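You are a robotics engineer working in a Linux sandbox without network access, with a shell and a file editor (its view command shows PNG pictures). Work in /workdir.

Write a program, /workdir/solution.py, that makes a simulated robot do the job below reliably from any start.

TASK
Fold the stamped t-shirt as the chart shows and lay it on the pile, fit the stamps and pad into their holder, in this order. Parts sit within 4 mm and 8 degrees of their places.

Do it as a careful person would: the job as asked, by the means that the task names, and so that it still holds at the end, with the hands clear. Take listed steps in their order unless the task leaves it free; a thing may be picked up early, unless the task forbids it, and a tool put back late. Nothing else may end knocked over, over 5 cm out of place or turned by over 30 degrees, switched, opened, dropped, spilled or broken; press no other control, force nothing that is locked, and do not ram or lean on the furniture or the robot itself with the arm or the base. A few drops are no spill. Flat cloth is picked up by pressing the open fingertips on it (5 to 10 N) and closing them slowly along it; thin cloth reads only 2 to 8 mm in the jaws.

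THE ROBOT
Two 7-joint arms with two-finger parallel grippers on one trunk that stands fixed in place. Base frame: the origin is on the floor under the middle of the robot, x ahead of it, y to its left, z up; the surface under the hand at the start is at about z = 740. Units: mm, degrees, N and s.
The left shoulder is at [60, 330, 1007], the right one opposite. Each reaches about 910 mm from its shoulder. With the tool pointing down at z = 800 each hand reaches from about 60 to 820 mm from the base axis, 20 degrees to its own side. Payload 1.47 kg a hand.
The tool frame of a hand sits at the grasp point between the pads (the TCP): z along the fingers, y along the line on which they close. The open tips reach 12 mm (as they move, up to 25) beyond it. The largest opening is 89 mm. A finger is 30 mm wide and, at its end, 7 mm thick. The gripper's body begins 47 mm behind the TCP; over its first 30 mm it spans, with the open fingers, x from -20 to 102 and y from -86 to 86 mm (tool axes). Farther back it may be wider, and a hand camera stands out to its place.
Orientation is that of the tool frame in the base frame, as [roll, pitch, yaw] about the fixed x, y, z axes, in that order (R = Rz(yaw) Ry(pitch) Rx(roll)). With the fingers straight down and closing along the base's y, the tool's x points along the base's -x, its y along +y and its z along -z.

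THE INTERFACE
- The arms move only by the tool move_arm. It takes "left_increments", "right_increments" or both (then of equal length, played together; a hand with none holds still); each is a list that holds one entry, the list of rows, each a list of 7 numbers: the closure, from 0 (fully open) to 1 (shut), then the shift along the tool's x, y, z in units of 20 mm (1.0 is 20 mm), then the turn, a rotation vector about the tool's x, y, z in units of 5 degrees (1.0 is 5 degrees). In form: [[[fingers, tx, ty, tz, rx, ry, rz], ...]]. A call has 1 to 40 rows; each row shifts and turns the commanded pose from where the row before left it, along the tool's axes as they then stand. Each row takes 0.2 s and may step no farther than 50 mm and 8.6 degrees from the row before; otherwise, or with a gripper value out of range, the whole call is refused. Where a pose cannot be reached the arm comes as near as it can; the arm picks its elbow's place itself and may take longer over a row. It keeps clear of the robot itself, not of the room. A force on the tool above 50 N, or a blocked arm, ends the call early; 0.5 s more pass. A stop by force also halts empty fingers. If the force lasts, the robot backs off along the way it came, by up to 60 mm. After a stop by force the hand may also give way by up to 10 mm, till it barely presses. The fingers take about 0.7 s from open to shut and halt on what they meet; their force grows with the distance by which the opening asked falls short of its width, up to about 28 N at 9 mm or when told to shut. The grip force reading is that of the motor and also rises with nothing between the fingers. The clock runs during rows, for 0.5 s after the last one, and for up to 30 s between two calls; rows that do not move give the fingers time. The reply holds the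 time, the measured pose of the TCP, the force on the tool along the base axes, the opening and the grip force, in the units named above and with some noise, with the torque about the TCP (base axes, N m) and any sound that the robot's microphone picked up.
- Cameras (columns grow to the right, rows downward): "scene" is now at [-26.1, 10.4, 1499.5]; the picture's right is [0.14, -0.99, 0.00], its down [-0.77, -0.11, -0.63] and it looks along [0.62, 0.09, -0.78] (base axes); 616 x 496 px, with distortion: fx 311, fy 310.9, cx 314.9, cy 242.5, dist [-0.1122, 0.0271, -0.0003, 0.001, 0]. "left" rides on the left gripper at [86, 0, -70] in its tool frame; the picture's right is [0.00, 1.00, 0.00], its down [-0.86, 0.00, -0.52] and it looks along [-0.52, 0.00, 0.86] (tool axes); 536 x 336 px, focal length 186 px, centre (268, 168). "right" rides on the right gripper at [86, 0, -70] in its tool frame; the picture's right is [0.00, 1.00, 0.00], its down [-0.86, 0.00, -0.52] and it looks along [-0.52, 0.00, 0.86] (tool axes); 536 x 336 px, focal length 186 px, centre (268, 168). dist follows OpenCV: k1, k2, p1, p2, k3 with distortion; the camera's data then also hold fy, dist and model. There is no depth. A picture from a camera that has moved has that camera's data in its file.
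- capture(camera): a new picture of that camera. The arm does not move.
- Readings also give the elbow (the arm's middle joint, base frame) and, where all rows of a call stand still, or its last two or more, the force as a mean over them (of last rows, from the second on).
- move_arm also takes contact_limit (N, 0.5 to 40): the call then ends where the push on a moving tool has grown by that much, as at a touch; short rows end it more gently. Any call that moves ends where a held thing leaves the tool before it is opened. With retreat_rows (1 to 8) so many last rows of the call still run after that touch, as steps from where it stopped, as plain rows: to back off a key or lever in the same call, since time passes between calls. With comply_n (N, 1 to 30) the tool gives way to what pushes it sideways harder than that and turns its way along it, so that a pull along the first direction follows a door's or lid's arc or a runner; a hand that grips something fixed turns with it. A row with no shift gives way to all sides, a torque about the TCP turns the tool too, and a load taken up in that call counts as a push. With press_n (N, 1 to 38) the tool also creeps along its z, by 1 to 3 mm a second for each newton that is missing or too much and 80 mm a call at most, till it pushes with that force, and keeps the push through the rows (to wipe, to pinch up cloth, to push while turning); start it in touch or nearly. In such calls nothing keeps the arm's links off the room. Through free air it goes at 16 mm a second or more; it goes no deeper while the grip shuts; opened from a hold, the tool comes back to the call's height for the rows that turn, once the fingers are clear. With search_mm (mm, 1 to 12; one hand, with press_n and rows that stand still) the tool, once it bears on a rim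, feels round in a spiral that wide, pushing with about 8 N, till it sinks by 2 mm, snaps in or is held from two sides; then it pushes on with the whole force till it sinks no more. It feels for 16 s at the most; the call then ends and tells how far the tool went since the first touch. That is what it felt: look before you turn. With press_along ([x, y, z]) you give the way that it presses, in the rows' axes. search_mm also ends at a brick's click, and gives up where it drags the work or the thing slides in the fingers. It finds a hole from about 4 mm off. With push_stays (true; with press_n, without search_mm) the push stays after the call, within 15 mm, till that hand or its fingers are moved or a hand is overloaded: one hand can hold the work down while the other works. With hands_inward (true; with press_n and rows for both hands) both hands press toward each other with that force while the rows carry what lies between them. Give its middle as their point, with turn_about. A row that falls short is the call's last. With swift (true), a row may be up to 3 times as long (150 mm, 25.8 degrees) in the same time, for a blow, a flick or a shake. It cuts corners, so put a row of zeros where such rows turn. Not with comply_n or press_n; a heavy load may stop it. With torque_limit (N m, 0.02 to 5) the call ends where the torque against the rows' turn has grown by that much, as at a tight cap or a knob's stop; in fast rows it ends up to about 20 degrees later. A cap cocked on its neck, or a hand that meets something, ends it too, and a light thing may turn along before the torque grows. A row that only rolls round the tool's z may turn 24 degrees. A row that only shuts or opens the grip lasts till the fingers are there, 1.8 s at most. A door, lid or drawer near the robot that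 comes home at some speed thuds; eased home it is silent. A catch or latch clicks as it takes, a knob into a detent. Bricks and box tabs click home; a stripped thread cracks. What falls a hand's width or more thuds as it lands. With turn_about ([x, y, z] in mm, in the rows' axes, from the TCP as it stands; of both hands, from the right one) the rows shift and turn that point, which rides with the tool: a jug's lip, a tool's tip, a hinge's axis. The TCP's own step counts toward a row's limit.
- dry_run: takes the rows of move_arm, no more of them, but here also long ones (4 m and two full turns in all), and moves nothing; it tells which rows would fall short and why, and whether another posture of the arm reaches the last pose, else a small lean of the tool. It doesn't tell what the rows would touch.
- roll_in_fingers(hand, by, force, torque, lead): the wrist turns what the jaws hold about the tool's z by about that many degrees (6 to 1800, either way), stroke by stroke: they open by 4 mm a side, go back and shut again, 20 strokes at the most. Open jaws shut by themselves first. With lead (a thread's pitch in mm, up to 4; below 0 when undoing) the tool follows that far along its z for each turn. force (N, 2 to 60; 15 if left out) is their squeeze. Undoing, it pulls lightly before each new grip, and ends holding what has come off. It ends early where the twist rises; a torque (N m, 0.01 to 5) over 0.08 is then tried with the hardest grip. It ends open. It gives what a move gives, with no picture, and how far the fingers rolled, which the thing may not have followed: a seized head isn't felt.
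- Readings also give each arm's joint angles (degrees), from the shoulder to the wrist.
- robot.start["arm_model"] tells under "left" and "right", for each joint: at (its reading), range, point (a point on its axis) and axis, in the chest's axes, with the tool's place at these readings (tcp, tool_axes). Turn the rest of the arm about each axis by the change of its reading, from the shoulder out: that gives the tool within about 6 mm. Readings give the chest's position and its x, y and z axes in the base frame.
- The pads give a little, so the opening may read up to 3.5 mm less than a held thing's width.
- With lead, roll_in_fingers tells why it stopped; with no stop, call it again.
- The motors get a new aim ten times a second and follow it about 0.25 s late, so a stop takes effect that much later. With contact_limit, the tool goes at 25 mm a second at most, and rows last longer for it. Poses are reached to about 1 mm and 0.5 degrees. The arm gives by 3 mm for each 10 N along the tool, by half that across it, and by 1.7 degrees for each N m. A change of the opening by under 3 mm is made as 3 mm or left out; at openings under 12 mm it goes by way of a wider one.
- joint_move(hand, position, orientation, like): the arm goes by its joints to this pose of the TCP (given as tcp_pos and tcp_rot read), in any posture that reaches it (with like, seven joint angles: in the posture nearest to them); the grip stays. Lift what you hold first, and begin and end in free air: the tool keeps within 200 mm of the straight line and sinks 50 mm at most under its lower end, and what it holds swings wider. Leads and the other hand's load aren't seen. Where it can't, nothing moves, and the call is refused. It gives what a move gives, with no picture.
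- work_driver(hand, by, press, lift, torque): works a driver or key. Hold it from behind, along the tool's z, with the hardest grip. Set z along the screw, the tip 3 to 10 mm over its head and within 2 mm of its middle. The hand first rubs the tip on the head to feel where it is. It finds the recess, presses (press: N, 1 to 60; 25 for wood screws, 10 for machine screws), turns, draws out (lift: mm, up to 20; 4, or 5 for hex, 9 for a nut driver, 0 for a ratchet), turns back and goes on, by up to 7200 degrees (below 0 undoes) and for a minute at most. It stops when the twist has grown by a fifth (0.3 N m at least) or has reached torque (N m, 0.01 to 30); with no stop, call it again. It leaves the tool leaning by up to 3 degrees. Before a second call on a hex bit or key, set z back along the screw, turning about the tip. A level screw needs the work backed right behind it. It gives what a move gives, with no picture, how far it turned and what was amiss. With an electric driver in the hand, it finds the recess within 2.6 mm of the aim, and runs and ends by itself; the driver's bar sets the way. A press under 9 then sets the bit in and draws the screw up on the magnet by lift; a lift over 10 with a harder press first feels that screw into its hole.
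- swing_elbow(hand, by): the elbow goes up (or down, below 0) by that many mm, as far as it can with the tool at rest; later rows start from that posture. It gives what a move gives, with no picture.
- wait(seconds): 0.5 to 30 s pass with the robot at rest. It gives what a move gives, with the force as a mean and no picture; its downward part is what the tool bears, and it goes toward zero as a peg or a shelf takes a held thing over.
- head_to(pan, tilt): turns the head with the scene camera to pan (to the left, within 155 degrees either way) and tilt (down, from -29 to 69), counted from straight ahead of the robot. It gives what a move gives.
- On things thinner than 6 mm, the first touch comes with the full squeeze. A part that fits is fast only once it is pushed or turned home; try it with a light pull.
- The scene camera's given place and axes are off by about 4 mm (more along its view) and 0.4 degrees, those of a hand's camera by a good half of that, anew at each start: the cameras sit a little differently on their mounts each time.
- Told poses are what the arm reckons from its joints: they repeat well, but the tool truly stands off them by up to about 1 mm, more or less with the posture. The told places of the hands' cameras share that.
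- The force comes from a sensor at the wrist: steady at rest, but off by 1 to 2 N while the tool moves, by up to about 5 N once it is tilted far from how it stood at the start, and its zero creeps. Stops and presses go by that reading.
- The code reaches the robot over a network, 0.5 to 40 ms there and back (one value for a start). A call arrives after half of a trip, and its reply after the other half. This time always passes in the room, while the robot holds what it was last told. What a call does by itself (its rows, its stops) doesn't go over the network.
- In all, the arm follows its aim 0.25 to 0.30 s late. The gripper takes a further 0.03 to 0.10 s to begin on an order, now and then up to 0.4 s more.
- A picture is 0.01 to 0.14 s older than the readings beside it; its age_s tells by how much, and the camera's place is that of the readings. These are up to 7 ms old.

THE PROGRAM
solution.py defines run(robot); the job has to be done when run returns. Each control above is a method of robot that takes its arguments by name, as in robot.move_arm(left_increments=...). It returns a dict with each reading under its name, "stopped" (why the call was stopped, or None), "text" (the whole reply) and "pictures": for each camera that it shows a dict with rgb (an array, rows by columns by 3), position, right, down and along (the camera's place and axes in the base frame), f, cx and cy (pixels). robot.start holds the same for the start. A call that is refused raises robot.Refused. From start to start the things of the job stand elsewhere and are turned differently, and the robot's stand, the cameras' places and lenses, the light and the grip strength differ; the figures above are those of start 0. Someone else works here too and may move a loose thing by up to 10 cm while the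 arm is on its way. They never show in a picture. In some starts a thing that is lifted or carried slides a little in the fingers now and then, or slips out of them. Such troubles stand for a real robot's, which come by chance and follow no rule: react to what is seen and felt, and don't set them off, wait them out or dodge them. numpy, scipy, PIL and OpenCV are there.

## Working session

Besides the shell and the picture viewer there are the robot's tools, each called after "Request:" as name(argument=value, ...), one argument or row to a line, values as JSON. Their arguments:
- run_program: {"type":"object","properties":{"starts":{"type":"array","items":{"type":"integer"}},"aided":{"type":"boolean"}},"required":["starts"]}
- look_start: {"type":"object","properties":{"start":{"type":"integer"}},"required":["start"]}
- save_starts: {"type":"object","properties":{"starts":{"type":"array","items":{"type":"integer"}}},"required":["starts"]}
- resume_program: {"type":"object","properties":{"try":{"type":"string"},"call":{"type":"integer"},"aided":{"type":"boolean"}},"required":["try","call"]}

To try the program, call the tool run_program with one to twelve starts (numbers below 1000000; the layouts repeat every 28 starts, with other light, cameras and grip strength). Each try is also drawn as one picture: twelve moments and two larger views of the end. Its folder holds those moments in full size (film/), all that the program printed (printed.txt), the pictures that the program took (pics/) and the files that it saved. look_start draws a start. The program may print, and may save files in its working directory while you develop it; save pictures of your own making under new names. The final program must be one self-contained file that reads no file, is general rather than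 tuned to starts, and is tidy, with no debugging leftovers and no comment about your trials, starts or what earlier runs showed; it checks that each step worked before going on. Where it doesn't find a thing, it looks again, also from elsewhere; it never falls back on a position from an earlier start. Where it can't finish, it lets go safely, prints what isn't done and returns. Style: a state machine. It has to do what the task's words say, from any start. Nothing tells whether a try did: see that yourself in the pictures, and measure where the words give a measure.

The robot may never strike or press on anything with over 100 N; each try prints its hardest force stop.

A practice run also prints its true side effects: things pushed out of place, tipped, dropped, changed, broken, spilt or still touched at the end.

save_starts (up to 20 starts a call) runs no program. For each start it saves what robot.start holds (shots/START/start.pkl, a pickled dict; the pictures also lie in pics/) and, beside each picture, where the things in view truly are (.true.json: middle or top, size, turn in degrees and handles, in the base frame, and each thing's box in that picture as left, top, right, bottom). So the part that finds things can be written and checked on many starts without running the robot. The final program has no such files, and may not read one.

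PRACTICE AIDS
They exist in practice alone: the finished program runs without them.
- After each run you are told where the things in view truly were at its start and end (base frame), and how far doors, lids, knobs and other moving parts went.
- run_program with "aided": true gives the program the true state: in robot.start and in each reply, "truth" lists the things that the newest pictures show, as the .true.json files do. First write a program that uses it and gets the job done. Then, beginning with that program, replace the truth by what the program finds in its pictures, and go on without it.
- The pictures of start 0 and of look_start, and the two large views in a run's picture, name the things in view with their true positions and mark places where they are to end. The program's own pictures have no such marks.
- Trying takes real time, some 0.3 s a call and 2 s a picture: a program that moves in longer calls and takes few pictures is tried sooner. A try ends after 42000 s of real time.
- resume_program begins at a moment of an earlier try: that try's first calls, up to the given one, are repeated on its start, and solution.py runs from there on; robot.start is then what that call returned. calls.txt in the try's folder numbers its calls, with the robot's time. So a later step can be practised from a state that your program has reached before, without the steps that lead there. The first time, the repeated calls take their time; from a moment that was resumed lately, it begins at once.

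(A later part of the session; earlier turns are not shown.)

```bash
cd /workdir && cat src/i_job.py
```

```text
# ---------------------------------------------------------------- the job

class State(Enum):
    SURVEY = 'find the things of the job'
    CLEAR = 'clear the work zone'
    OPEN_OUT = 'open the shirt out'
    FLATTEN = 'spread the shirt face down'
    FOLD_SIDES = 'fold the sides and sleeves in'
    FOLD_HEM = 'fold the hem up to the collar'
    FETCH_PILE = 'draw the pile up'
    STACK = 'lay the shirt on the pile'
    INSPECT = 'check the shirt on the pile'
    RETURN_PILE = 'put the pile back'
    RETURN_HOLDER = 'put the holder back'
    FIT = 'fit the stamps and the pad'
    FEEL = 'check that stamps and pad sit in their wells'
    DONE = 'nothing'


# How often a state may be entered, and where to go on from it after that.
LIMITS = {
    State.SURVEY: (3, State.DONE),
    State.CLEAR: (18, State.RETURN_HOLDER),
    State.OPEN_OUT: (4, State.RETURN_HOLDER),
    State.FLATTEN: (8, State.RETURN_HOLDER),
    State.FOLD_SIDES: (10, State.RETURN_HOLDER),
    State.FOLD_HEM: (4, State.RETURN_HOLDER),
    State.FETCH_PILE: (6, State.RETURN_PILE),
    State.STACK: (3, State.RETURN_PILE),
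    State.INSPECT: (4, State.RETURN_PILE),
    State.RETURN_PILE: (14, State.RETURN_HOLDER),
    State.RETURN_HOLDER: (8, State.FIT),
    State.FIT: (24, State.DONE),
    State.FEEL: (4, State.DONE),
}


class Job:
    """The state machine. Each state looks first, does one step if one is needed and names the next state."""

    def __init__(self, robot):
        self.arms = Arms(robot)
        self.eyes = Eyes(self.arms)
        self.scene = Scene(self.arms, self.eyes)
        self.carrier = Carrier(self.arms, self.eyes, self.scene)
        self.slider = Slider(self.arms, self.scene)
        self.folder = Folder(self.arms, self.eyes, self.scene)
        self.visits = dict.fromkeys(State, 0)
        self.undone = []
        self.tries = dict.fromkeys((HOLDER, *PARTS), 0)

    def run(self, state=State.SURVEY):
        while state is not State.DONE:
            self.visits[state] += 1
            limit, following = LIMITS[state]
            if self.visits[state] > limit:
                self.undone.append(state.value)
                state = following
                continue
            try:
                self.arms.rest(*(hand for hand in HANDS if self.arms.askew(hand) > 80))
                state = getattr(self, state.name.lower())()
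            except Trouble as trouble:
                print(f'Trying to {state.value}: {trouble}')
                with contextlib.suppress(Trouble):
                    self.arms.let_go()
        with contextlib.suppress(Trouble):
            self.arms.rest(*HANDS)
        print('Not done: ' + ', '.join(self.undone) if self.undone else 'Done.')

    def survey(self):
        self.scene.survey()
        return State.CLEAR

    def next_of(self, things):
        """The thing that was tried least often, so that one that fails does not hold up the others."""
        item = min(things, key=lambda item: self.tries[item.shape])
        self.tries[item.shape] += 1
        return item

    def clear(self):
        scene = self.scene
        scene.find_lost()
        things = [item for item in (scene.holder, *scene.parts.values()) if scene.in_zone(item.outline).any()]
        if not things:
            return State.OPEN_OUT
        self.carrier.set_aside(self.next_of(things), ROOM.grown(scene.in_zone(ROOM.xy), 8))
        return State.CLEAR

    def open_out(self):
        self.folder.hem = None
        self.folder.open_out()
        return State.FLATTEN

    def flatten(self):
        folder = self.folder
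        cloth = folder.look()
        laid = folder.find_hem(cloth)
        if not folder.hem:
            return State.OPEN_OUT
        if laid and folder.lies_flat(cloth, slack=10 + 9 * self.visits[State.FLATTEN]):
            folder.hem = cloth.centred(folder.hem, np.linspace(folder.hidden + 40, 220, 8))
            return State.FOLD_SIDES
        folder.flatten(cloth)
        return State.FLATTEN

    def fold_sides(self):
        folder = self.folder
        cloth = folder.look()
        if folder.uncovered(cloth, 120) > 2500:
            return State.FLATTEN
        if any(step(cloth, hand) for step in (folder.fold_side, folder.tuck_in) for hand in HANDS):
            return State.FOLD_SIDES
        return State.FOLD_HEM

    def fold_hem(self):
        return State.FETCH_PILE if self.folder.fold_hem(self.folder.look()) else State.FOLD_HEM

    def fetch_pile(self):
        scene = self.scene
        station = Frame(np.array([max(scene.table.front + 115, 440), self.folder.packet.origin[1] - 215]), 180)
        if scene.sight_pile().frame.near(station, 35, 12):
            return State.STACK
        self.slider.draw(station)
        return State.FETCH_PILE

    def stack(self):
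        folder = self.folder
        folder.packet, size = folder.look_closely(folder.packet.origin, 20, 175).packet(folder.packet)
        if np.abs(size - [PILE_LENGTH, PILE_WIDTH]).max() > 55:
            raise Trouble('the folded shirt is not of the size of the pile')
        folder.stack(size[0])
        return State.INSPECT

    def inspect(self):
        if not self.scene.sight_stack():
            self.undone.append('lay the shirt square on the pile')
        return State.RETURN_PILE

    def return_pile(self):
        scene = self.scene
        if PILE not in scene.homes:
            return State.RETURN_HOLDER
        pile, home = scene.sight_pile().frame, scene.homes[PILE].frame
        if scene.cover and (stroke := self.slider.next_stroke(home)):
            self.slider.shove(*stroke)
        elif not scene.cover and not pile.near(home, 22, 14):
            self.slider.draw(home)
        else:
            return State.RETURN_HOLDER
        return State.RETURN_PILE

    def return_holder(self):
        self.scene.find_lost()
        holder = self.scene.holder
        if holder.frame.near(self.scene.home(holder).frame, 15, 8):
            return State.FIT
        self.carrier.bring(holder, self.scene.home(holder))
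        return State.RETURN_HOLDER

    def fit(self):
        scene = self.scene
        scene.find_lost()
        scene.check_wells()
        loose = [item for shape, item in scene.parts.items() if shape not in scene.fitted]
        if not loose:
            return State.FEEL if len(scene.fitted) == len(PARTS) else State.FIT
        item = self.next_of(loose)
        if item.foot > TABLE and self.carrier.feel_seat(item):
            scene.fitted.add(item.shape)
        else:
            self.carrier.bring(scene.parts[item.shape], scene.well(item.shape))
        return State.FIT

    def feel(self):
        scene = self.scene
        scene.fitted = {shape for shape in PARTS if self.carrier.feel_seat(scene.well(shape))}
        return State.DONE if len(scene.fitted) == len(PARTS) else State.FIT


def run(robot):
    Job(robot).run()
```

Request:
run_program(
  starts=[504,507,511,516,527,523,519,525,524,508,512,505],
)

```text
start 504: the program ran to its end; ended at 601 s after 341 calls; force stops 0; side effects: none; picture: runs/031_start504/film.png
truly, at the start (base frame, mm): stamped t-shirt middle [640.0, -99.0, 766.0], its own corners (two of the hem, then the upper outer ends) [[656.0, -109.0, 741.0], [634.0, -46.0, 741.0], [620.0, -6.0, 745.0], [689.0, -185.0, 741.0]], the middle of its top edge [663.0, 13.0, 741.0], 24% lying open; stamp holder middle [731.0, 253.0, 748.0], turned -22.0 degrees; round fabric stamp middle [444.0, 209.0, 754.0], turned 49.0 degrees; square fabric stamp middle [378.0, 183.0, 754.0], turned -101.0 degrees; hexagon fabric stamp middle [569.0, 125.0, 754.0], turned 145.0 degrees; oblong fabric stamp middle [471.0, 77.0, 754.0], turned 151.0 degrees; fabric ink pad middle [424.0, 300.0, 751.0], turned -80.0 degrees
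truly, at the end (base frame, mm): stamped t-shirt middle [517.0, -399.0, 795.0], its own corners (two of the hem, then the upper outer ends) [[613.0, -374.0, 786.0], [570.0, -459.0, 788.0], [558.0, -463.0, 798.0], [529.0, -399.0, 800.0]], the middle of its top edge [637.0, -443.0, 783.0], 31% lying open; stamp holder middle [734.0, 253.0, 748.0], turned -21.0 degrees; round fabric stamp middle [692.0, 303.0, 762.0], turned 31.0 degrees; square fabric stamp middle [746.0, 283.0, 762.0], turned -111.0 degrees; hexagon fabric stamp middle [670.0, 247.0, 762.0], turned 159.0 degrees; oblong fabric stamp middle [725.0, 228.0, 762.0], turned 159.0 degrees; fabric ink pad middle [787.0, 234.0, 759.0], turned -21.0 degrees; folded t-shirt middle [530.0, -404.0, 771.0], turned -110.0 degrees
Trying to clear the work zone: the holder is not squarely in the fingers
Trying to fit the stamps and the pad: stopped in row 5 (left hand): the held thing left the tool; the commanded pose is now the measured one
Done.

start 507: the program ran to its end; ended at 642 s after 364 calls; force stops 0; side effects: none; picture: runs/031_start507/film.png
truly, at the start (base frame, mm): stamped t-shirt middle [629.0, -202.0, 766.0], its own corners (two of the hem, then the upper outer ends) [[648.0, -205.0, 741.0], [606.0, -154.0, 741.0], [578.0, -123.0, 745.0], [706.0, -264.0, 741.0]], the middle of its top edge [609.0, -88.0, 741.0], 24% lying open; stamp holder middle [706.0, 223.0, 748.0], turned 90.0 degrees; round fabric stamp middle [587.0, -66.0, 756.0], turned -123.0 degrees; square fabric stamp middle [486.0, 305.0, 754.0], turned -16.0 degrees; hexagon fabric stamp middle [475.0, 178.0, 754.0], turned 142.0 degrees; oblong fabric stamp middle [601.0, 16.0, 754.0], turned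 -99.0 degrees; fabric ink pad middle [565.0, 190.0, 751.0], turned -17.0 degrees
truly, at the end (base frame, mm): stamped t-shirt middle [556.0, -640.0, 796.0], its own corners (two of the hem, then the upper outer ends) [[633.0, -605.0, 795.0], [646.0, -668.0, 786.0], [582.0, -634.0, 796.0], [537.0, -604.0, 793.0]], the middle of its top edge [674.0, -623.0, 783.0], 29% lying open; stamp holder middle [706.0, 224.0, 748.0], turned 91.0 degrees; round fabric stamp middle [675.0, 165.0, 762.0], turned -87.0 degrees; square fabric stamp middle [675.0, 225.0, 762.0], turned 1.0 degrees; hexagon fabric stamp middle [735.0, 167.0, 762.0], turned 150.0 degrees; oblong fabric stamp middle [733.0, 225.0, 762.0], turned -90.0 degrees; fabric ink pad middle [706.0, 281.0, 759.0], turned -89.0 degrees; folded t-shirt middle [572.0, -646.0, 771.0], turned -79.0 degrees; folded t-shirt middle [582.0, -638.0, 750.0], turned -82.0 degrees
Trying to clear the work zone: stopped in row 16 (left hand): the held thing left the tool; the commanded pose is now the measured one
Done.

start 511: the program ran to its end; ended at 699 s after 363 calls; force stops 0; side effects: none; picture: runs/031_start511/film.png
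truly, at the start (base frame, mm): stamped t-shirt middle [654.0, -648.0, 766.0], its own corners (two of the hem, then the upper outer ends) [[672.0, -650.0, 741.0], [624.0, -604.0, 741.0], [593.0, -575.0, 745.0], [737.0, -701.0, 741.0]], the middle of its top edge [622.0, -538.0, 741.0], 24% lying open; stamp holder middle [720.0, -264.0, 748.0], turned -63.0 degrees; round fabric stamp middle [409.0, -103.0, 754.0], turned -83.0 degrees; square fabric stamp middle [636.0, -87.0, 754.0], turned 157.0 degrees; hexagon fabric stamp middle [442.0, -432.0, 754.0], turned 74.0 degrees; oblong fabric stamp middle [478.0, -217.0, 754.0], turned 99.0 degrees; fabric ink pad middle [597.0, -465.0, 751.0], turned 0.0 degrees
truly, at the end (base frame, mm): stamped t-shirt middle [507.0, -924.0, 798.0], its own corners (two of the hem, then the upper outer ends) [[594.0, -903.0, 789.0], [551.0, -992.0, 792.0], [526.0, -1002.0, 797.0], [532.0, -930.0, 799.0]], the middle of its top edge [622.0, -978.0, 783.0], 29% lying open; stamp holder middle [722.0, -266.0, 748.0], turned -63.0 degrees; round fabric stamp middle [724.0, -201.0, 762.0], turned -71.0 degrees; square fabric stamp middle [750.0, -253.0, 762.0], turned 117.0 degrees; hexagon fabric stamp middle [671.0, -227.0, 762.0], turned 118.0 degrees; oblong fabric stamp middle [699.0, -279.0, 762.0], turned 117.0 degrees; fabric ink pad middle [749.0, -316.0, 759.0], turned 117.0 degrees; folded t-shirt middle [527.0, -934.0, 771.0], turned -110.0 degrees; folded t-shirt middle [528.0, -932.0, 750.0], turned -114.0 degrees
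Trying to put the pile back: the left hand fell short
Done.

start 516: the program ran to its end; ended at 597 s after 326 calls; force stops 3, the hardest at 75 N; side effects: none; picture: runs/031_start516/film.png
truly, at the start (base frame, mm): stamped t-shirt middle [551.0, -147.0, 766.0], its own corners (two of the hem, then the upper outer ends) [[570.0, -153.0, 741.0], [531.0, -98.0, 741.0], [507.0, -64.0, 745.0], [623.0, -215.0, 741.0]], the middle of its top edge [542.0, -33.0, 741.0], 24% lying open; stamp holder middle [623.0, 177.0, 748.0], turned -177.0 degrees; round fabric stamp middle [325.0, 65.0, 754.0], turned 159.0 degrees; square fabric stamp middle [528.0, 337.0, 754.0], turned -179.0 degrees; hexagon fabric stamp middle [442.0, 43.0, 754.0], turned -2.0 degrees; oblong fabric stamp middle [351.0, 296.0, 754.0], turned -89.0 degrees; fabric ink pad middle [415.0, 206.0, 751.0], turned 0.0 degrees
truly, at the end (base frame, mm): stamped t-shirt middle [435.0, -549.0, 798.0], its own corners (two of the hem, then the upper outer ends) [[470.0, -454.0, 787.0], [507.0, -566.0, 790.0], [500.0, -571.0, 790.0], [440.0, -519.0, 797.0]], the middle of its top edge [559.0, -510.0, 780.0], 29% lying open; stamp holder middle [624.0, 175.0, 748.0], turned -177.0 degrees; round fabric stamp middle [683.0, 146.0, 762.0], turned -121.0 degrees; square fabric stamp middle [625.0, 143.0, 762.0], turned -177.0 degrees; hexagon fabric stamp middle [681.0, 206.0, 762.0], turned 63.0 degrees; oblong fabric stamp middle [622.0, 201.0, 762.0], turned -177.0 degrees; fabric ink pad middle [568.0, 171.0, 759.0], turned 3.0 degrees; folded t-shirt middle [444.0, -545.0, 771.0], turned -74.0 degrees; folded t-shirt middle [452.0, -535.0, 750.0], turned -77.0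 degrees
Trying to clear the work zone: the hexagon stamp is not squarely in the fingers
Trying to fold the sides and sleeves in: stopped in row 4 (left hand): the force on the tool passed its limit at 70 N (the readings are from after the stop) (hand on the other arm); the commanded pose is now the measured one
Trying to fold the sides and sleeves in: the left hand fell short
Done.

start 527: the program ran to its end; ended at 586 s after 338 calls; force stops 0; side effects: none; picture: runs/031_start527/film.png
truly, at the start (base frame, mm): stamped t-shirt middle [532.0, -147.0, 766.0], its own corners (two of the hem, then the upper outer ends) [[550.0, -153.0, 741.0], [513.0, -98.0, 741.0], [489.0, -63.0, 745.0], [602.0, -217.0, 741.0]], the middle of its top edge [525.0, -33.0, 741.0], 24% lying open; stamp holder middle [653.0, 149.0, 748.0], turned -84.0 degrees; round fabric stamp middle [352.0, 239.0, 754.0], turned -125.0 degrees; square fabric stamp middle [460.0, 49.0, 754.0], turned 136.0 degrees; hexagon fabric stamp middle [499.0, 460.0, 754.0], turned -24.0 degrees; oblong fabric stamp middle [428.0, 151.0, 754.0], turned -65.0 degrees; fabric ink pad middle [558.0, 333.0, 751.0], turned -170.0 degrees
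truly, at the end (base frame, mm): stamped t-shirt middle [568.0, -525.0, 796.0], its own corners (two of the hem, then the upper outer ends) [[624.0, -481.0, 787.0], [624.0, -562.0, 788.0], [628.0, -574.0, 793.0], [599.0, -525.0, 807.0]], the middle of its top edge [705.0, -549.0, 783.0], 32% lying open; stamp holder middle [652.0, 149.0, 748.0], turned -84.0 degrees; round fabric stamp middle [677.0, 209.0, 762.0], turned -142.0 degrees; square fabric stamp middle [682.0, 151.0, 762.0], turned 96.0 degrees; hexagon fabric stamp middle [617.0, 203.0, 762.0], turned -24.0 degrees; oblong fabric stamp middle [624.0, 146.0, 762.0], turned -84.0 degrees; fabric ink pad middle [657.0, 93.0, 759.0], turned 96.0 degrees
Trying to fold the hem up to the collar: a pinch missed the cloth
Not done: lay the shirt square on the pile

start 523: the program ran to its end; ended at 610 s after 334 calls; force stops 0; side effects: none; picture: runs/031_start523/film.png
truly, at the start (base frame, mm): stamped t-shirt middle [535.0, -327.0, 766.0], its own corners (two of the hem, then the upper outer ends) [[551.0, -337.0, 741.0], [529.0, -274.0, 741.0], [514.0, -234.0, 745.0], [586.0, -412.0, 741.0]], the middle of its top edge [557.0, -214.0, 741.0], 24% lying open; stamp holder middle [628.0, 190.0, 748.0], turned 143.0 degrees; round fabric stamp middle [625.0, 19.0, 754.0], turned 114.0 degrees; square fabric stamp middle [478.0, 244.0, 754.0], turned 30.0 degrees; hexagon fabric stamp middle [460.0, -151.0, 754.0], turned 20.0 degrees; oblong fabric stamp middle [489.0, 17.0, 754.0], turned -102.0 degrees; fabric ink pad middle [574.0, -116.0, 751.0], turned 59.0 degrees
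truly, at the end (base frame, mm): stamped t-shirt middle [477.0, -636.0, 799.0], its own corners (two of the hem, then the upper outer ends) [[521.0, -599.0, 787.0], [540.0, -705.0, 792.0], [500.0, -661.0, 794.0], [494.0, -579.0, 802.0]], the middle of its top edge [608.0, -646.0, 772.0], 30% lying open; stamp holder middle [628.0, 190.0, 748.0], turned 143.0 degrees; round fabric stamp middle [655.0, 131.0, 762.0], turned 124.0 degrees; square fabric stamp middle [609.0, 166.0, 762.0], turned 53.0 degrees; hexagon fabric stamp middle [691.0, 179.0, 762.0], turned 83.0 degrees; oblong fabric stamp middle [645.0, 213.0, 762.0], turned -37.0 degrees; fabric ink pad middle [582.0, 224.0, 759.0], turned -37.0 degrees; folded t-shirt middle [487.0, -638.0, 771.0], turned -90.0 degrees; folded t-shirt middle [494.0, -641.0, 750.0], turned -92.0 degrees
Done.

start 519: the program ran to its end; ended at 602 s after 326 calls; force stops 0; side effects: none; picture: runs/031_start519/film.png
truly, at the start (base frame, mm): stamped t-shirt middle [455.0, -224.0, 766.0], its own corners (two of the hem, then the upper outer ends) [[473.0, -232.0, 741.0], [442.0, -173.0, 741.0], [422.0, -136.0, 745.0], [518.0, -301.0, 741.0]], the middle of its top edge [461.0, -109.0, 741.0], 24% lying open; stamp holder middle [508.0, 53.0, 748.0], turned -16.0 degrees; round fabric stamp middle [310.0, 80.0, 754.0], turned 119.0 degrees; square fabric stamp middle [345.0, 240.0, 754.0], turned -44.0 degrees; hexagon fabric stamp middle [278.0, 359.0, 754.0], turned -166.0 degrees; oblong fabric stamp middle [323.0, 169.0, 754.0], turned 54.0 degrees; fabric ink pad middle [413.0, 335.0, 751.0], turned 18.0 degrees
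truly, at the end (base frame, mm): stamped t-shirt middle [466.0, -553.0, 796.0], its own corners (two of the hem, then the upper outer ends) [[540.0, -486.0, 790.0], [567.0, -537.0, 792.0], [523.0, -580.0, 803.0], [470.0, -548.0, 809.0]], the middle of its top edge [566.0, -502.0, 783.0], 28% lying open; stamp holder middle [507.0, 50.0, 748.0], turned -16.0 degrees; round fabric stamp middle [460.0, 95.0, 762.0], turned 172.0 degrees; square fabric stamp middle [516.0, 80.0, 762.0], turned -16.0 degrees; hexagon fabric stamp middle [444.0, 38.0, 762.0], turned 164.0 degrees; oblong fabric stamp middle [500.0, 23.0, 762.0], turned 164.0 degrees; fabric ink pad middle [561.0, 34.0, 759.0], turned -16.0 degrees; folded t-shirt middle [481.0, -548.0, 771.0], turned -61.0 degrees; folded t-shirt middle [486.0, -548.0, 750.0], turned -65.0 degrees
Trying to clear the work zone: the square stamp is not squarely in the fingers
Done.

start 525: the program ran to its end; ended at 522 s after 285 calls; force stops 0; side effects: none; picture: runs/031_start525/film.png
truly, at the start (base frame, mm): stamped t-shirt middle [479.0, -81.0, 766.0], its own corners (two of the hem, then the upper outer ends) [[494.0, -93.0, 741.0], [479.0, -28.0, 741.0], [468.0, 13.0, 745.0], [520.0, -171.0, 741.0]], the middle of its top edge [513.0, 29.0, 741.0], 24% lying open; stamp holder middle [540.0, 179.0, 748.0], turned 40.0 degrees; round fabric stamp middle [281.0, 410.0, 754.0], turned -50.0 degrees; square fabric stamp middle [350.0, 185.0, 754.0], turned 7.0 degrees; hexagon fabric stamp middle [391.0, 362.0, 754.0], turned 124.0 degrees; oblong fabric stamp middle [341.0, 56.0, 754.0], turned -23.0 degrees; fabric ink pad middle [517.0, 426.0, 751.0], turned 98.0 degrees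; folding chart middle [704.0, -286.0, 873.0], turned -88.0 degrees; folded t-shirt middle [415.0, -534.0, 771.0], turned -110.0 degrees
truly, at the end (base frame, mm): stamped t-shirt middle [388.0, -516.0, 795.0], its own corners (two of the hem, then the upper outer ends) [[478.0, -496.0, 790.0], [458.0, -577.0, 787.0], [435.0, -554.0, 795.0], [409.0, -466.0, 799.0]], the middle of its top edge [503.0, -565.0, 783.0], 29% lying open; stamp holder middle [537.0, 182.0, 748.0], turned 40.0 degrees; round fabric stamp middle [472.0, 169.0, 762.0], turned -122.0 degrees; square fabric stamp middle [517.0, 206.0, 762.0], turned 40.0 degrees; hexagon fabric stamp middle [512.0, 123.0, 762.0], turned 100.0 degrees; oblong fabric stamp middle [555.0, 161.0, 762.0], turned 40.0 degrees; fabric ink pad middle [581.0, 217.0, 759.0], turned 40.0 degrees; folded t-shirt middle [397.0, -528.0, 771.0], turned -109.0 degrees; folded t-shirt middle [403.0, -526.0, 750.0], turned -113.0 degrees; bar tray middle [538.0, 900.0, 745.0], turned -90.0 degrees; side bar middle [573.0, 825.0, 752.0], turned 0.0 degrees
Done.

start 524: the program ran to its end; ended at 208 s after 131 calls; force stops 0; side effects: none; picture: runs/031_start524/film.png
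truly, at the start (base frame, mm): stamped t-shirt middle [512.0, -183.0, 766.0], its own corners (two of the hem, then the upper outer ends) [[531.0, -186.0, 741.0], [489.0, -135.0, 741.0], [462.0, -102.0, 745.0], [588.0, -245.0, 741.0]], the middle of its top edge [495.0, -69.0, 741.0], 24% lying open; stamp holder middle [549.0, 150.0, 748.0], turned 174.0 degrees; round fabric stamp middle [354.0, 64.0, 754.0], turned 166.0 degrees; square fabric stamp middle [332.0, 286.0, 754.0], turned -122.0 degrees; hexagon fabric stamp middle [426.0, 35.0, 754.0], turned -4.0 degrees; oblong fabric stamp middle [402.0, 228.0, 754.0], turned 87.0 degrees; fabric ink pad middle [489.0, 338.0, 751.0], turned -164.0 degrees; folding chart middle [716.0, -263.0, 873.0], turned -88.0 degrees; folded t-shirt middle [380.0, -403.0, 771.0], turned -63.0 degrees; folded t-shirt middle [387.0, -398.0, 750.0], turned -66.0 degrees
truly, at the end (base frame, mm): stamped t-shirt middle [512.0, -183.0, 766.0], its own corners (two of the hem, then the upper outer ends) [[531.0, -186.0, 741.0], [489.0, -135.0, 741.0], [462.0, -102.0, 745.0], [588.0, -245.0, 741.0]], the middle of its top edge [495.0, -69.0, 741.0], 24% lying open; stamp holder middle [773.0, 198.0, 748.0], turned -90.0 degrees; round fabric stamp middle [340.0, 424.0, 754.0], turned -106.0 degrees; square fabric stamp middle [229.0, 361.0, 754.0], turned -122.0 degrees; hexagon fabric stamp middle [309.0, 360.0, 754.0], turned 86.0 degrees; oblong fabric stamp middle [388.0, 359.0, 754.0], turned 87.0 degrees; fabric ink pad middle [485.0, 376.0, 751.0], turned -164.0 degrees; folded t-shirt middle [380.0, -403.0, 771.0], turned -63.0 degrees; folded t-shirt middle [387.0, -398.0, 750.0], turned -66.0 degrees; bar tray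 middle [538.0, 900.0, 745.0], turned -90.0 degrees; side bar middle [573.0, 825.0, 752.0], turned 0.0 degrees
Trying to clear the work zone: stopped in row 1 (left hand): the force on the tool changed by as much as was asked; the commanded pose now lies on the row's line, as far along as the tool got
Trying to open the shirt out: the sleeve is out of reach
Trying to open the shirt out: the sleeve is out of reach

start 508: the program ran to its end; ended at 825 s after 424 calls; force stops 0; side effects: none; picture: runs/031_start508/film.png
truly, at the start (base frame, mm): stamped t-shirt middle [604.0, -591.0, 766.0], its own corners (two of the hem, then the upper outer ends) [[622.0, -595.0, 741.0], [580.0, -543.0, 741.0], [554.0, -510.0, 745.0], [679.0, -654.0, 741.0]], the middle of its top edge [587.0, -477.0, 741.0], 24% lying open; stamp holder middle [679.0, -209.0, 748.0], turned 82.0 degrees; round fabric stamp middle [467.0, -332.0, 754.0], turned 141.0 degrees; square fabric stamp middle [404.0, -35.0, 754.0], turned -91.0 degrees; hexagon fabric stamp middle [348.0, -200.0, 754.0], turned 99.0 degrees; oblong fabric stamp middle [341.0, -316.0, 754.0], turned -172.0 degrees; fabric ink pad middle [486.0, -72.0, 751.0], turned 169.0 degrees
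truly, at the end (base frame, mm): stamped t-shirt middle [479.0, -977.0, 797.0], its own corners (two of the hem, then the upper outer ends) [[554.0, -962.0, 789.0], [535.0, -1027.0, 786.0], [487.0, -1017.0, 797.0], [562.0, -924.0, 788.0]], the middle of its top edge [596.0, -1041.0, 782.0], 29% lying open; stamp holder middle [680.0, -209.0, 748.0], turned 82.0 degrees; round fabric stamp middle [641.0, -263.0, 762.0], turned 160.0 degrees; square fabric stamp middle [650.0, -204.0, 762.0], turned -98.0 degrees; hexagon fabric stamp middle [701.0, -271.0, 762.0], turned -157.0 degrees; oblong fabric stamp middle [707.0, -213.0, 762.0], turned -97.0 degrees; fabric ink pad middle [687.0, -154.0, 759.0], turned 83.0 degrees; folded t-shirt middle [484.0, -993.0, 750.0], turned -104.0 degrees; folded t-shirt middle [490.0, -992.0, 771.0], turned -115.0 degrees
Trying to put the pile back: the left hand fell short
Done.

start 512: the program ran to its end; ended at 548 s after 290 calls; force stops 0; side effects: none; picture: runs/031_start512/film.png
truly, at the start (base frame, mm): stamped t-shirt middle [400.0, -166.0, 766.0], its own corners (two of the hem, then the upper outer ends) [[414.0, -179.0, 741.0], [405.0, -112.0, 741.0], [399.0, -71.0, 745.0], [433.0, -259.0, 741.0]], the middle of its top edge [445.0, -59.0, 741.0], 24% lying open; stamp holder middle [536.0, 186.0, 748.0], turned -7.0 degrees; round fabric stamp middle [249.0, 329.0, 754.0], turned 128.0 degrees; square fabric stamp middle [343.0, 180.0, 754.0], turned -28.0 degrees; hexagon fabric stamp middle [523.0, 335.0, 754.0], turned 158.0 degrees; oblong fabric stamp middle [351.0, 30.0, 754.0], turned -44.0 degrees; fabric ink pad middle [342.0, 323.0, 751.0], turned 12.0 degrees;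 folding chart middle [743.0, -141.0, 873.0], turned -91.0 degrees
truly, at the end (base frame, mm): stamped t-shirt middle [527.0, -507.0, 796.0], its own corners (two of the hem, then the upper outer ends) [[602.0, -521.0, 787.0], [581.0, -573.0, 788.0], [541.0, -569.0, 799.0], [583.0, -464.0, 793.0]], the middle of its top edge [638.0, -570.0, 779.0], 28% lying open; stamp holder middle [534.0, 187.0, 748.0], turned -7.0 degrees; round fabric stamp middle [480.0, 225.0, 762.0], turned 27.0 degrees; square fabric stamp middle [539.0, 217.0, 762.0], turned -7.0 degrees; hexagon fabric stamp middle [473.0, 166.0, 762.0], turned 113.0 degrees; oblong fabric stamp middle [531.0, 160.0, 762.0], turned -7.0 degrees; fabric ink pad middle [590.0, 180.0, 759.0], turned -7.0 degrees; folded t-shirt middle [533.0, -518.0, 771.0], turned -118.0 degrees; folded t-shirt middle [538.0, -514.0, 750.0], turned -121.0 degrees; bar tray middle [538.0, 900.0, 745.0], turned -90.0 degrees; side bar middle [573.0, 825.0, 752.0], turned 0.0 degrees
Done.

start 505: the program ran to its end; ended at 600 s after 330 calls; force stops 0; side effects: none; picture: runs/031_start505/film.png
truly, at the start (base frame, mm): stamped t-shirt middle [570.0, -185.0, 766.0], its own corners (two of the hem, then the upper outer ends) [[589.0, -183.0, 741.0], [535.0, -145.0, 741.0], [500.0, -121.0, 745.0], [661.0, -224.0, 741.0]], the middle of its top edge [523.0, -80.0, 741.0], 24% lying open; stamp holder middle [605.0, 97.0, 748.0], turned 142.0 degrees; round fabric stamp middle [451.0, 331.0, 754.0], turned 98.0 degrees; square fabric stamp middle [446.0, -4.0, 754.0], turned 147.0 degrees; hexagon fabric stamp middle [352.0, 72.0, 754.0], turned -92.0 degrees; oblong fabric stamp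 middle [336.0, 232.0, 754.0], turned -83.0 degrees; fabric ink pad middle [438.0, 244.0, 751.0], turned 87.0 degrees; folded t-shirt middle [483.0, -477.0, 771.0], turned -75.0 degrees; folded t-shirt middle [493.0, -465.0, 750.0], turned -77.0 degrees; folding chart middle [797.0, -275.0, 873.0], turned -92.0 degrees
truly, at the end (base frame, mm): stamped t-shirt middle [446.0, -476.0, 793.0], its own corners (two of the hem, then the upper outer ends) [[486.0, -414.0, 786.0], [498.0, -514.0, 788.0], [503.0, -471.0, 785.0], [485.0, -433.0, 800.0]], the middle of its top edge [584.0, -441.0, 783.0], 33% lying open; stamp holder middle [606.0, 96.0, 748.0], turned 142.0 degrees; round fabric stamp middle [634.0, 36.0, 762.0], turned 84.0 degrees; square fabric stamp middle [587.0, 72.0, 762.0], turned 142.0 degrees; hexagon fabric stamp middle [670.0, 83.0, 762.0], turned -97.0 degrees; oblong fabric stamp middle [623.0, 118.0, 762.0], turned -37.0 degrees; fabric ink pad middle [562.0, 129.0, 759.0], turned 142.0 degrees; folded t-shirt middle [481.0, -472.0, 750.0], turned -77.0 degrees
Not done: lay the shirt square on the pile
```

```bash
cd /workdir
cat tmp/t21.py; python3 tmp/t21.py 031 0.85 4 'inspect#-1' 504 507 511 516 527 523 519 525 508 512 505 2>&1 | tail -5
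```

```text
# t21.py run cell cols pattern#k starts : the stack in the frame of the top slab (true, or believed if unaided), collar up
import sys; sys.path.insert(0,'/workdir/dev')
from lib import *
run=sys.argv[1]; cell=float(sys.argv[2]); cols=int(sys.argv[3]); cs=[]
for pat in sys.argv[4].split(','):
  for s in sys.argv[5:]:
    try: n=calls(run,s,pat.split('#')[0]+'.* PIC ')[int(pat.split('#')[1])]
    except IndexError: continue
    f=None
    if os.path.exists(f'/workdir/runs/{run}_start{s}/truth.jsonl'):
      for l in open(f'/workdir/runs/{run}_start{s}/truth.jsonl'):
        x=json.loads(l)
        if x['n']>n: break
        sl=[t for t in x['things'] if t['name']=='folded t-shirt']
        if len(sl)==2: t=max(sl,key=lambda t:t['centre'][2]); f=S.Frame(np.array(t['centre'][:2]),t['yaw']+90)
    if f is None: p=state(run,s,n+1)['pile']; f=S.Frame(p[1],p[2])
    cv=Canvas(rview(run,s,n),S.Grid((-155,-135),(155,135),cell,f),795); cv.poly(f.at(S.rectangle(229,189)),(255,0,0)); cv.text(f'{s}:{n}',0,(0,0,255)); cs.append(cv)
sheet(cs,cols)
```

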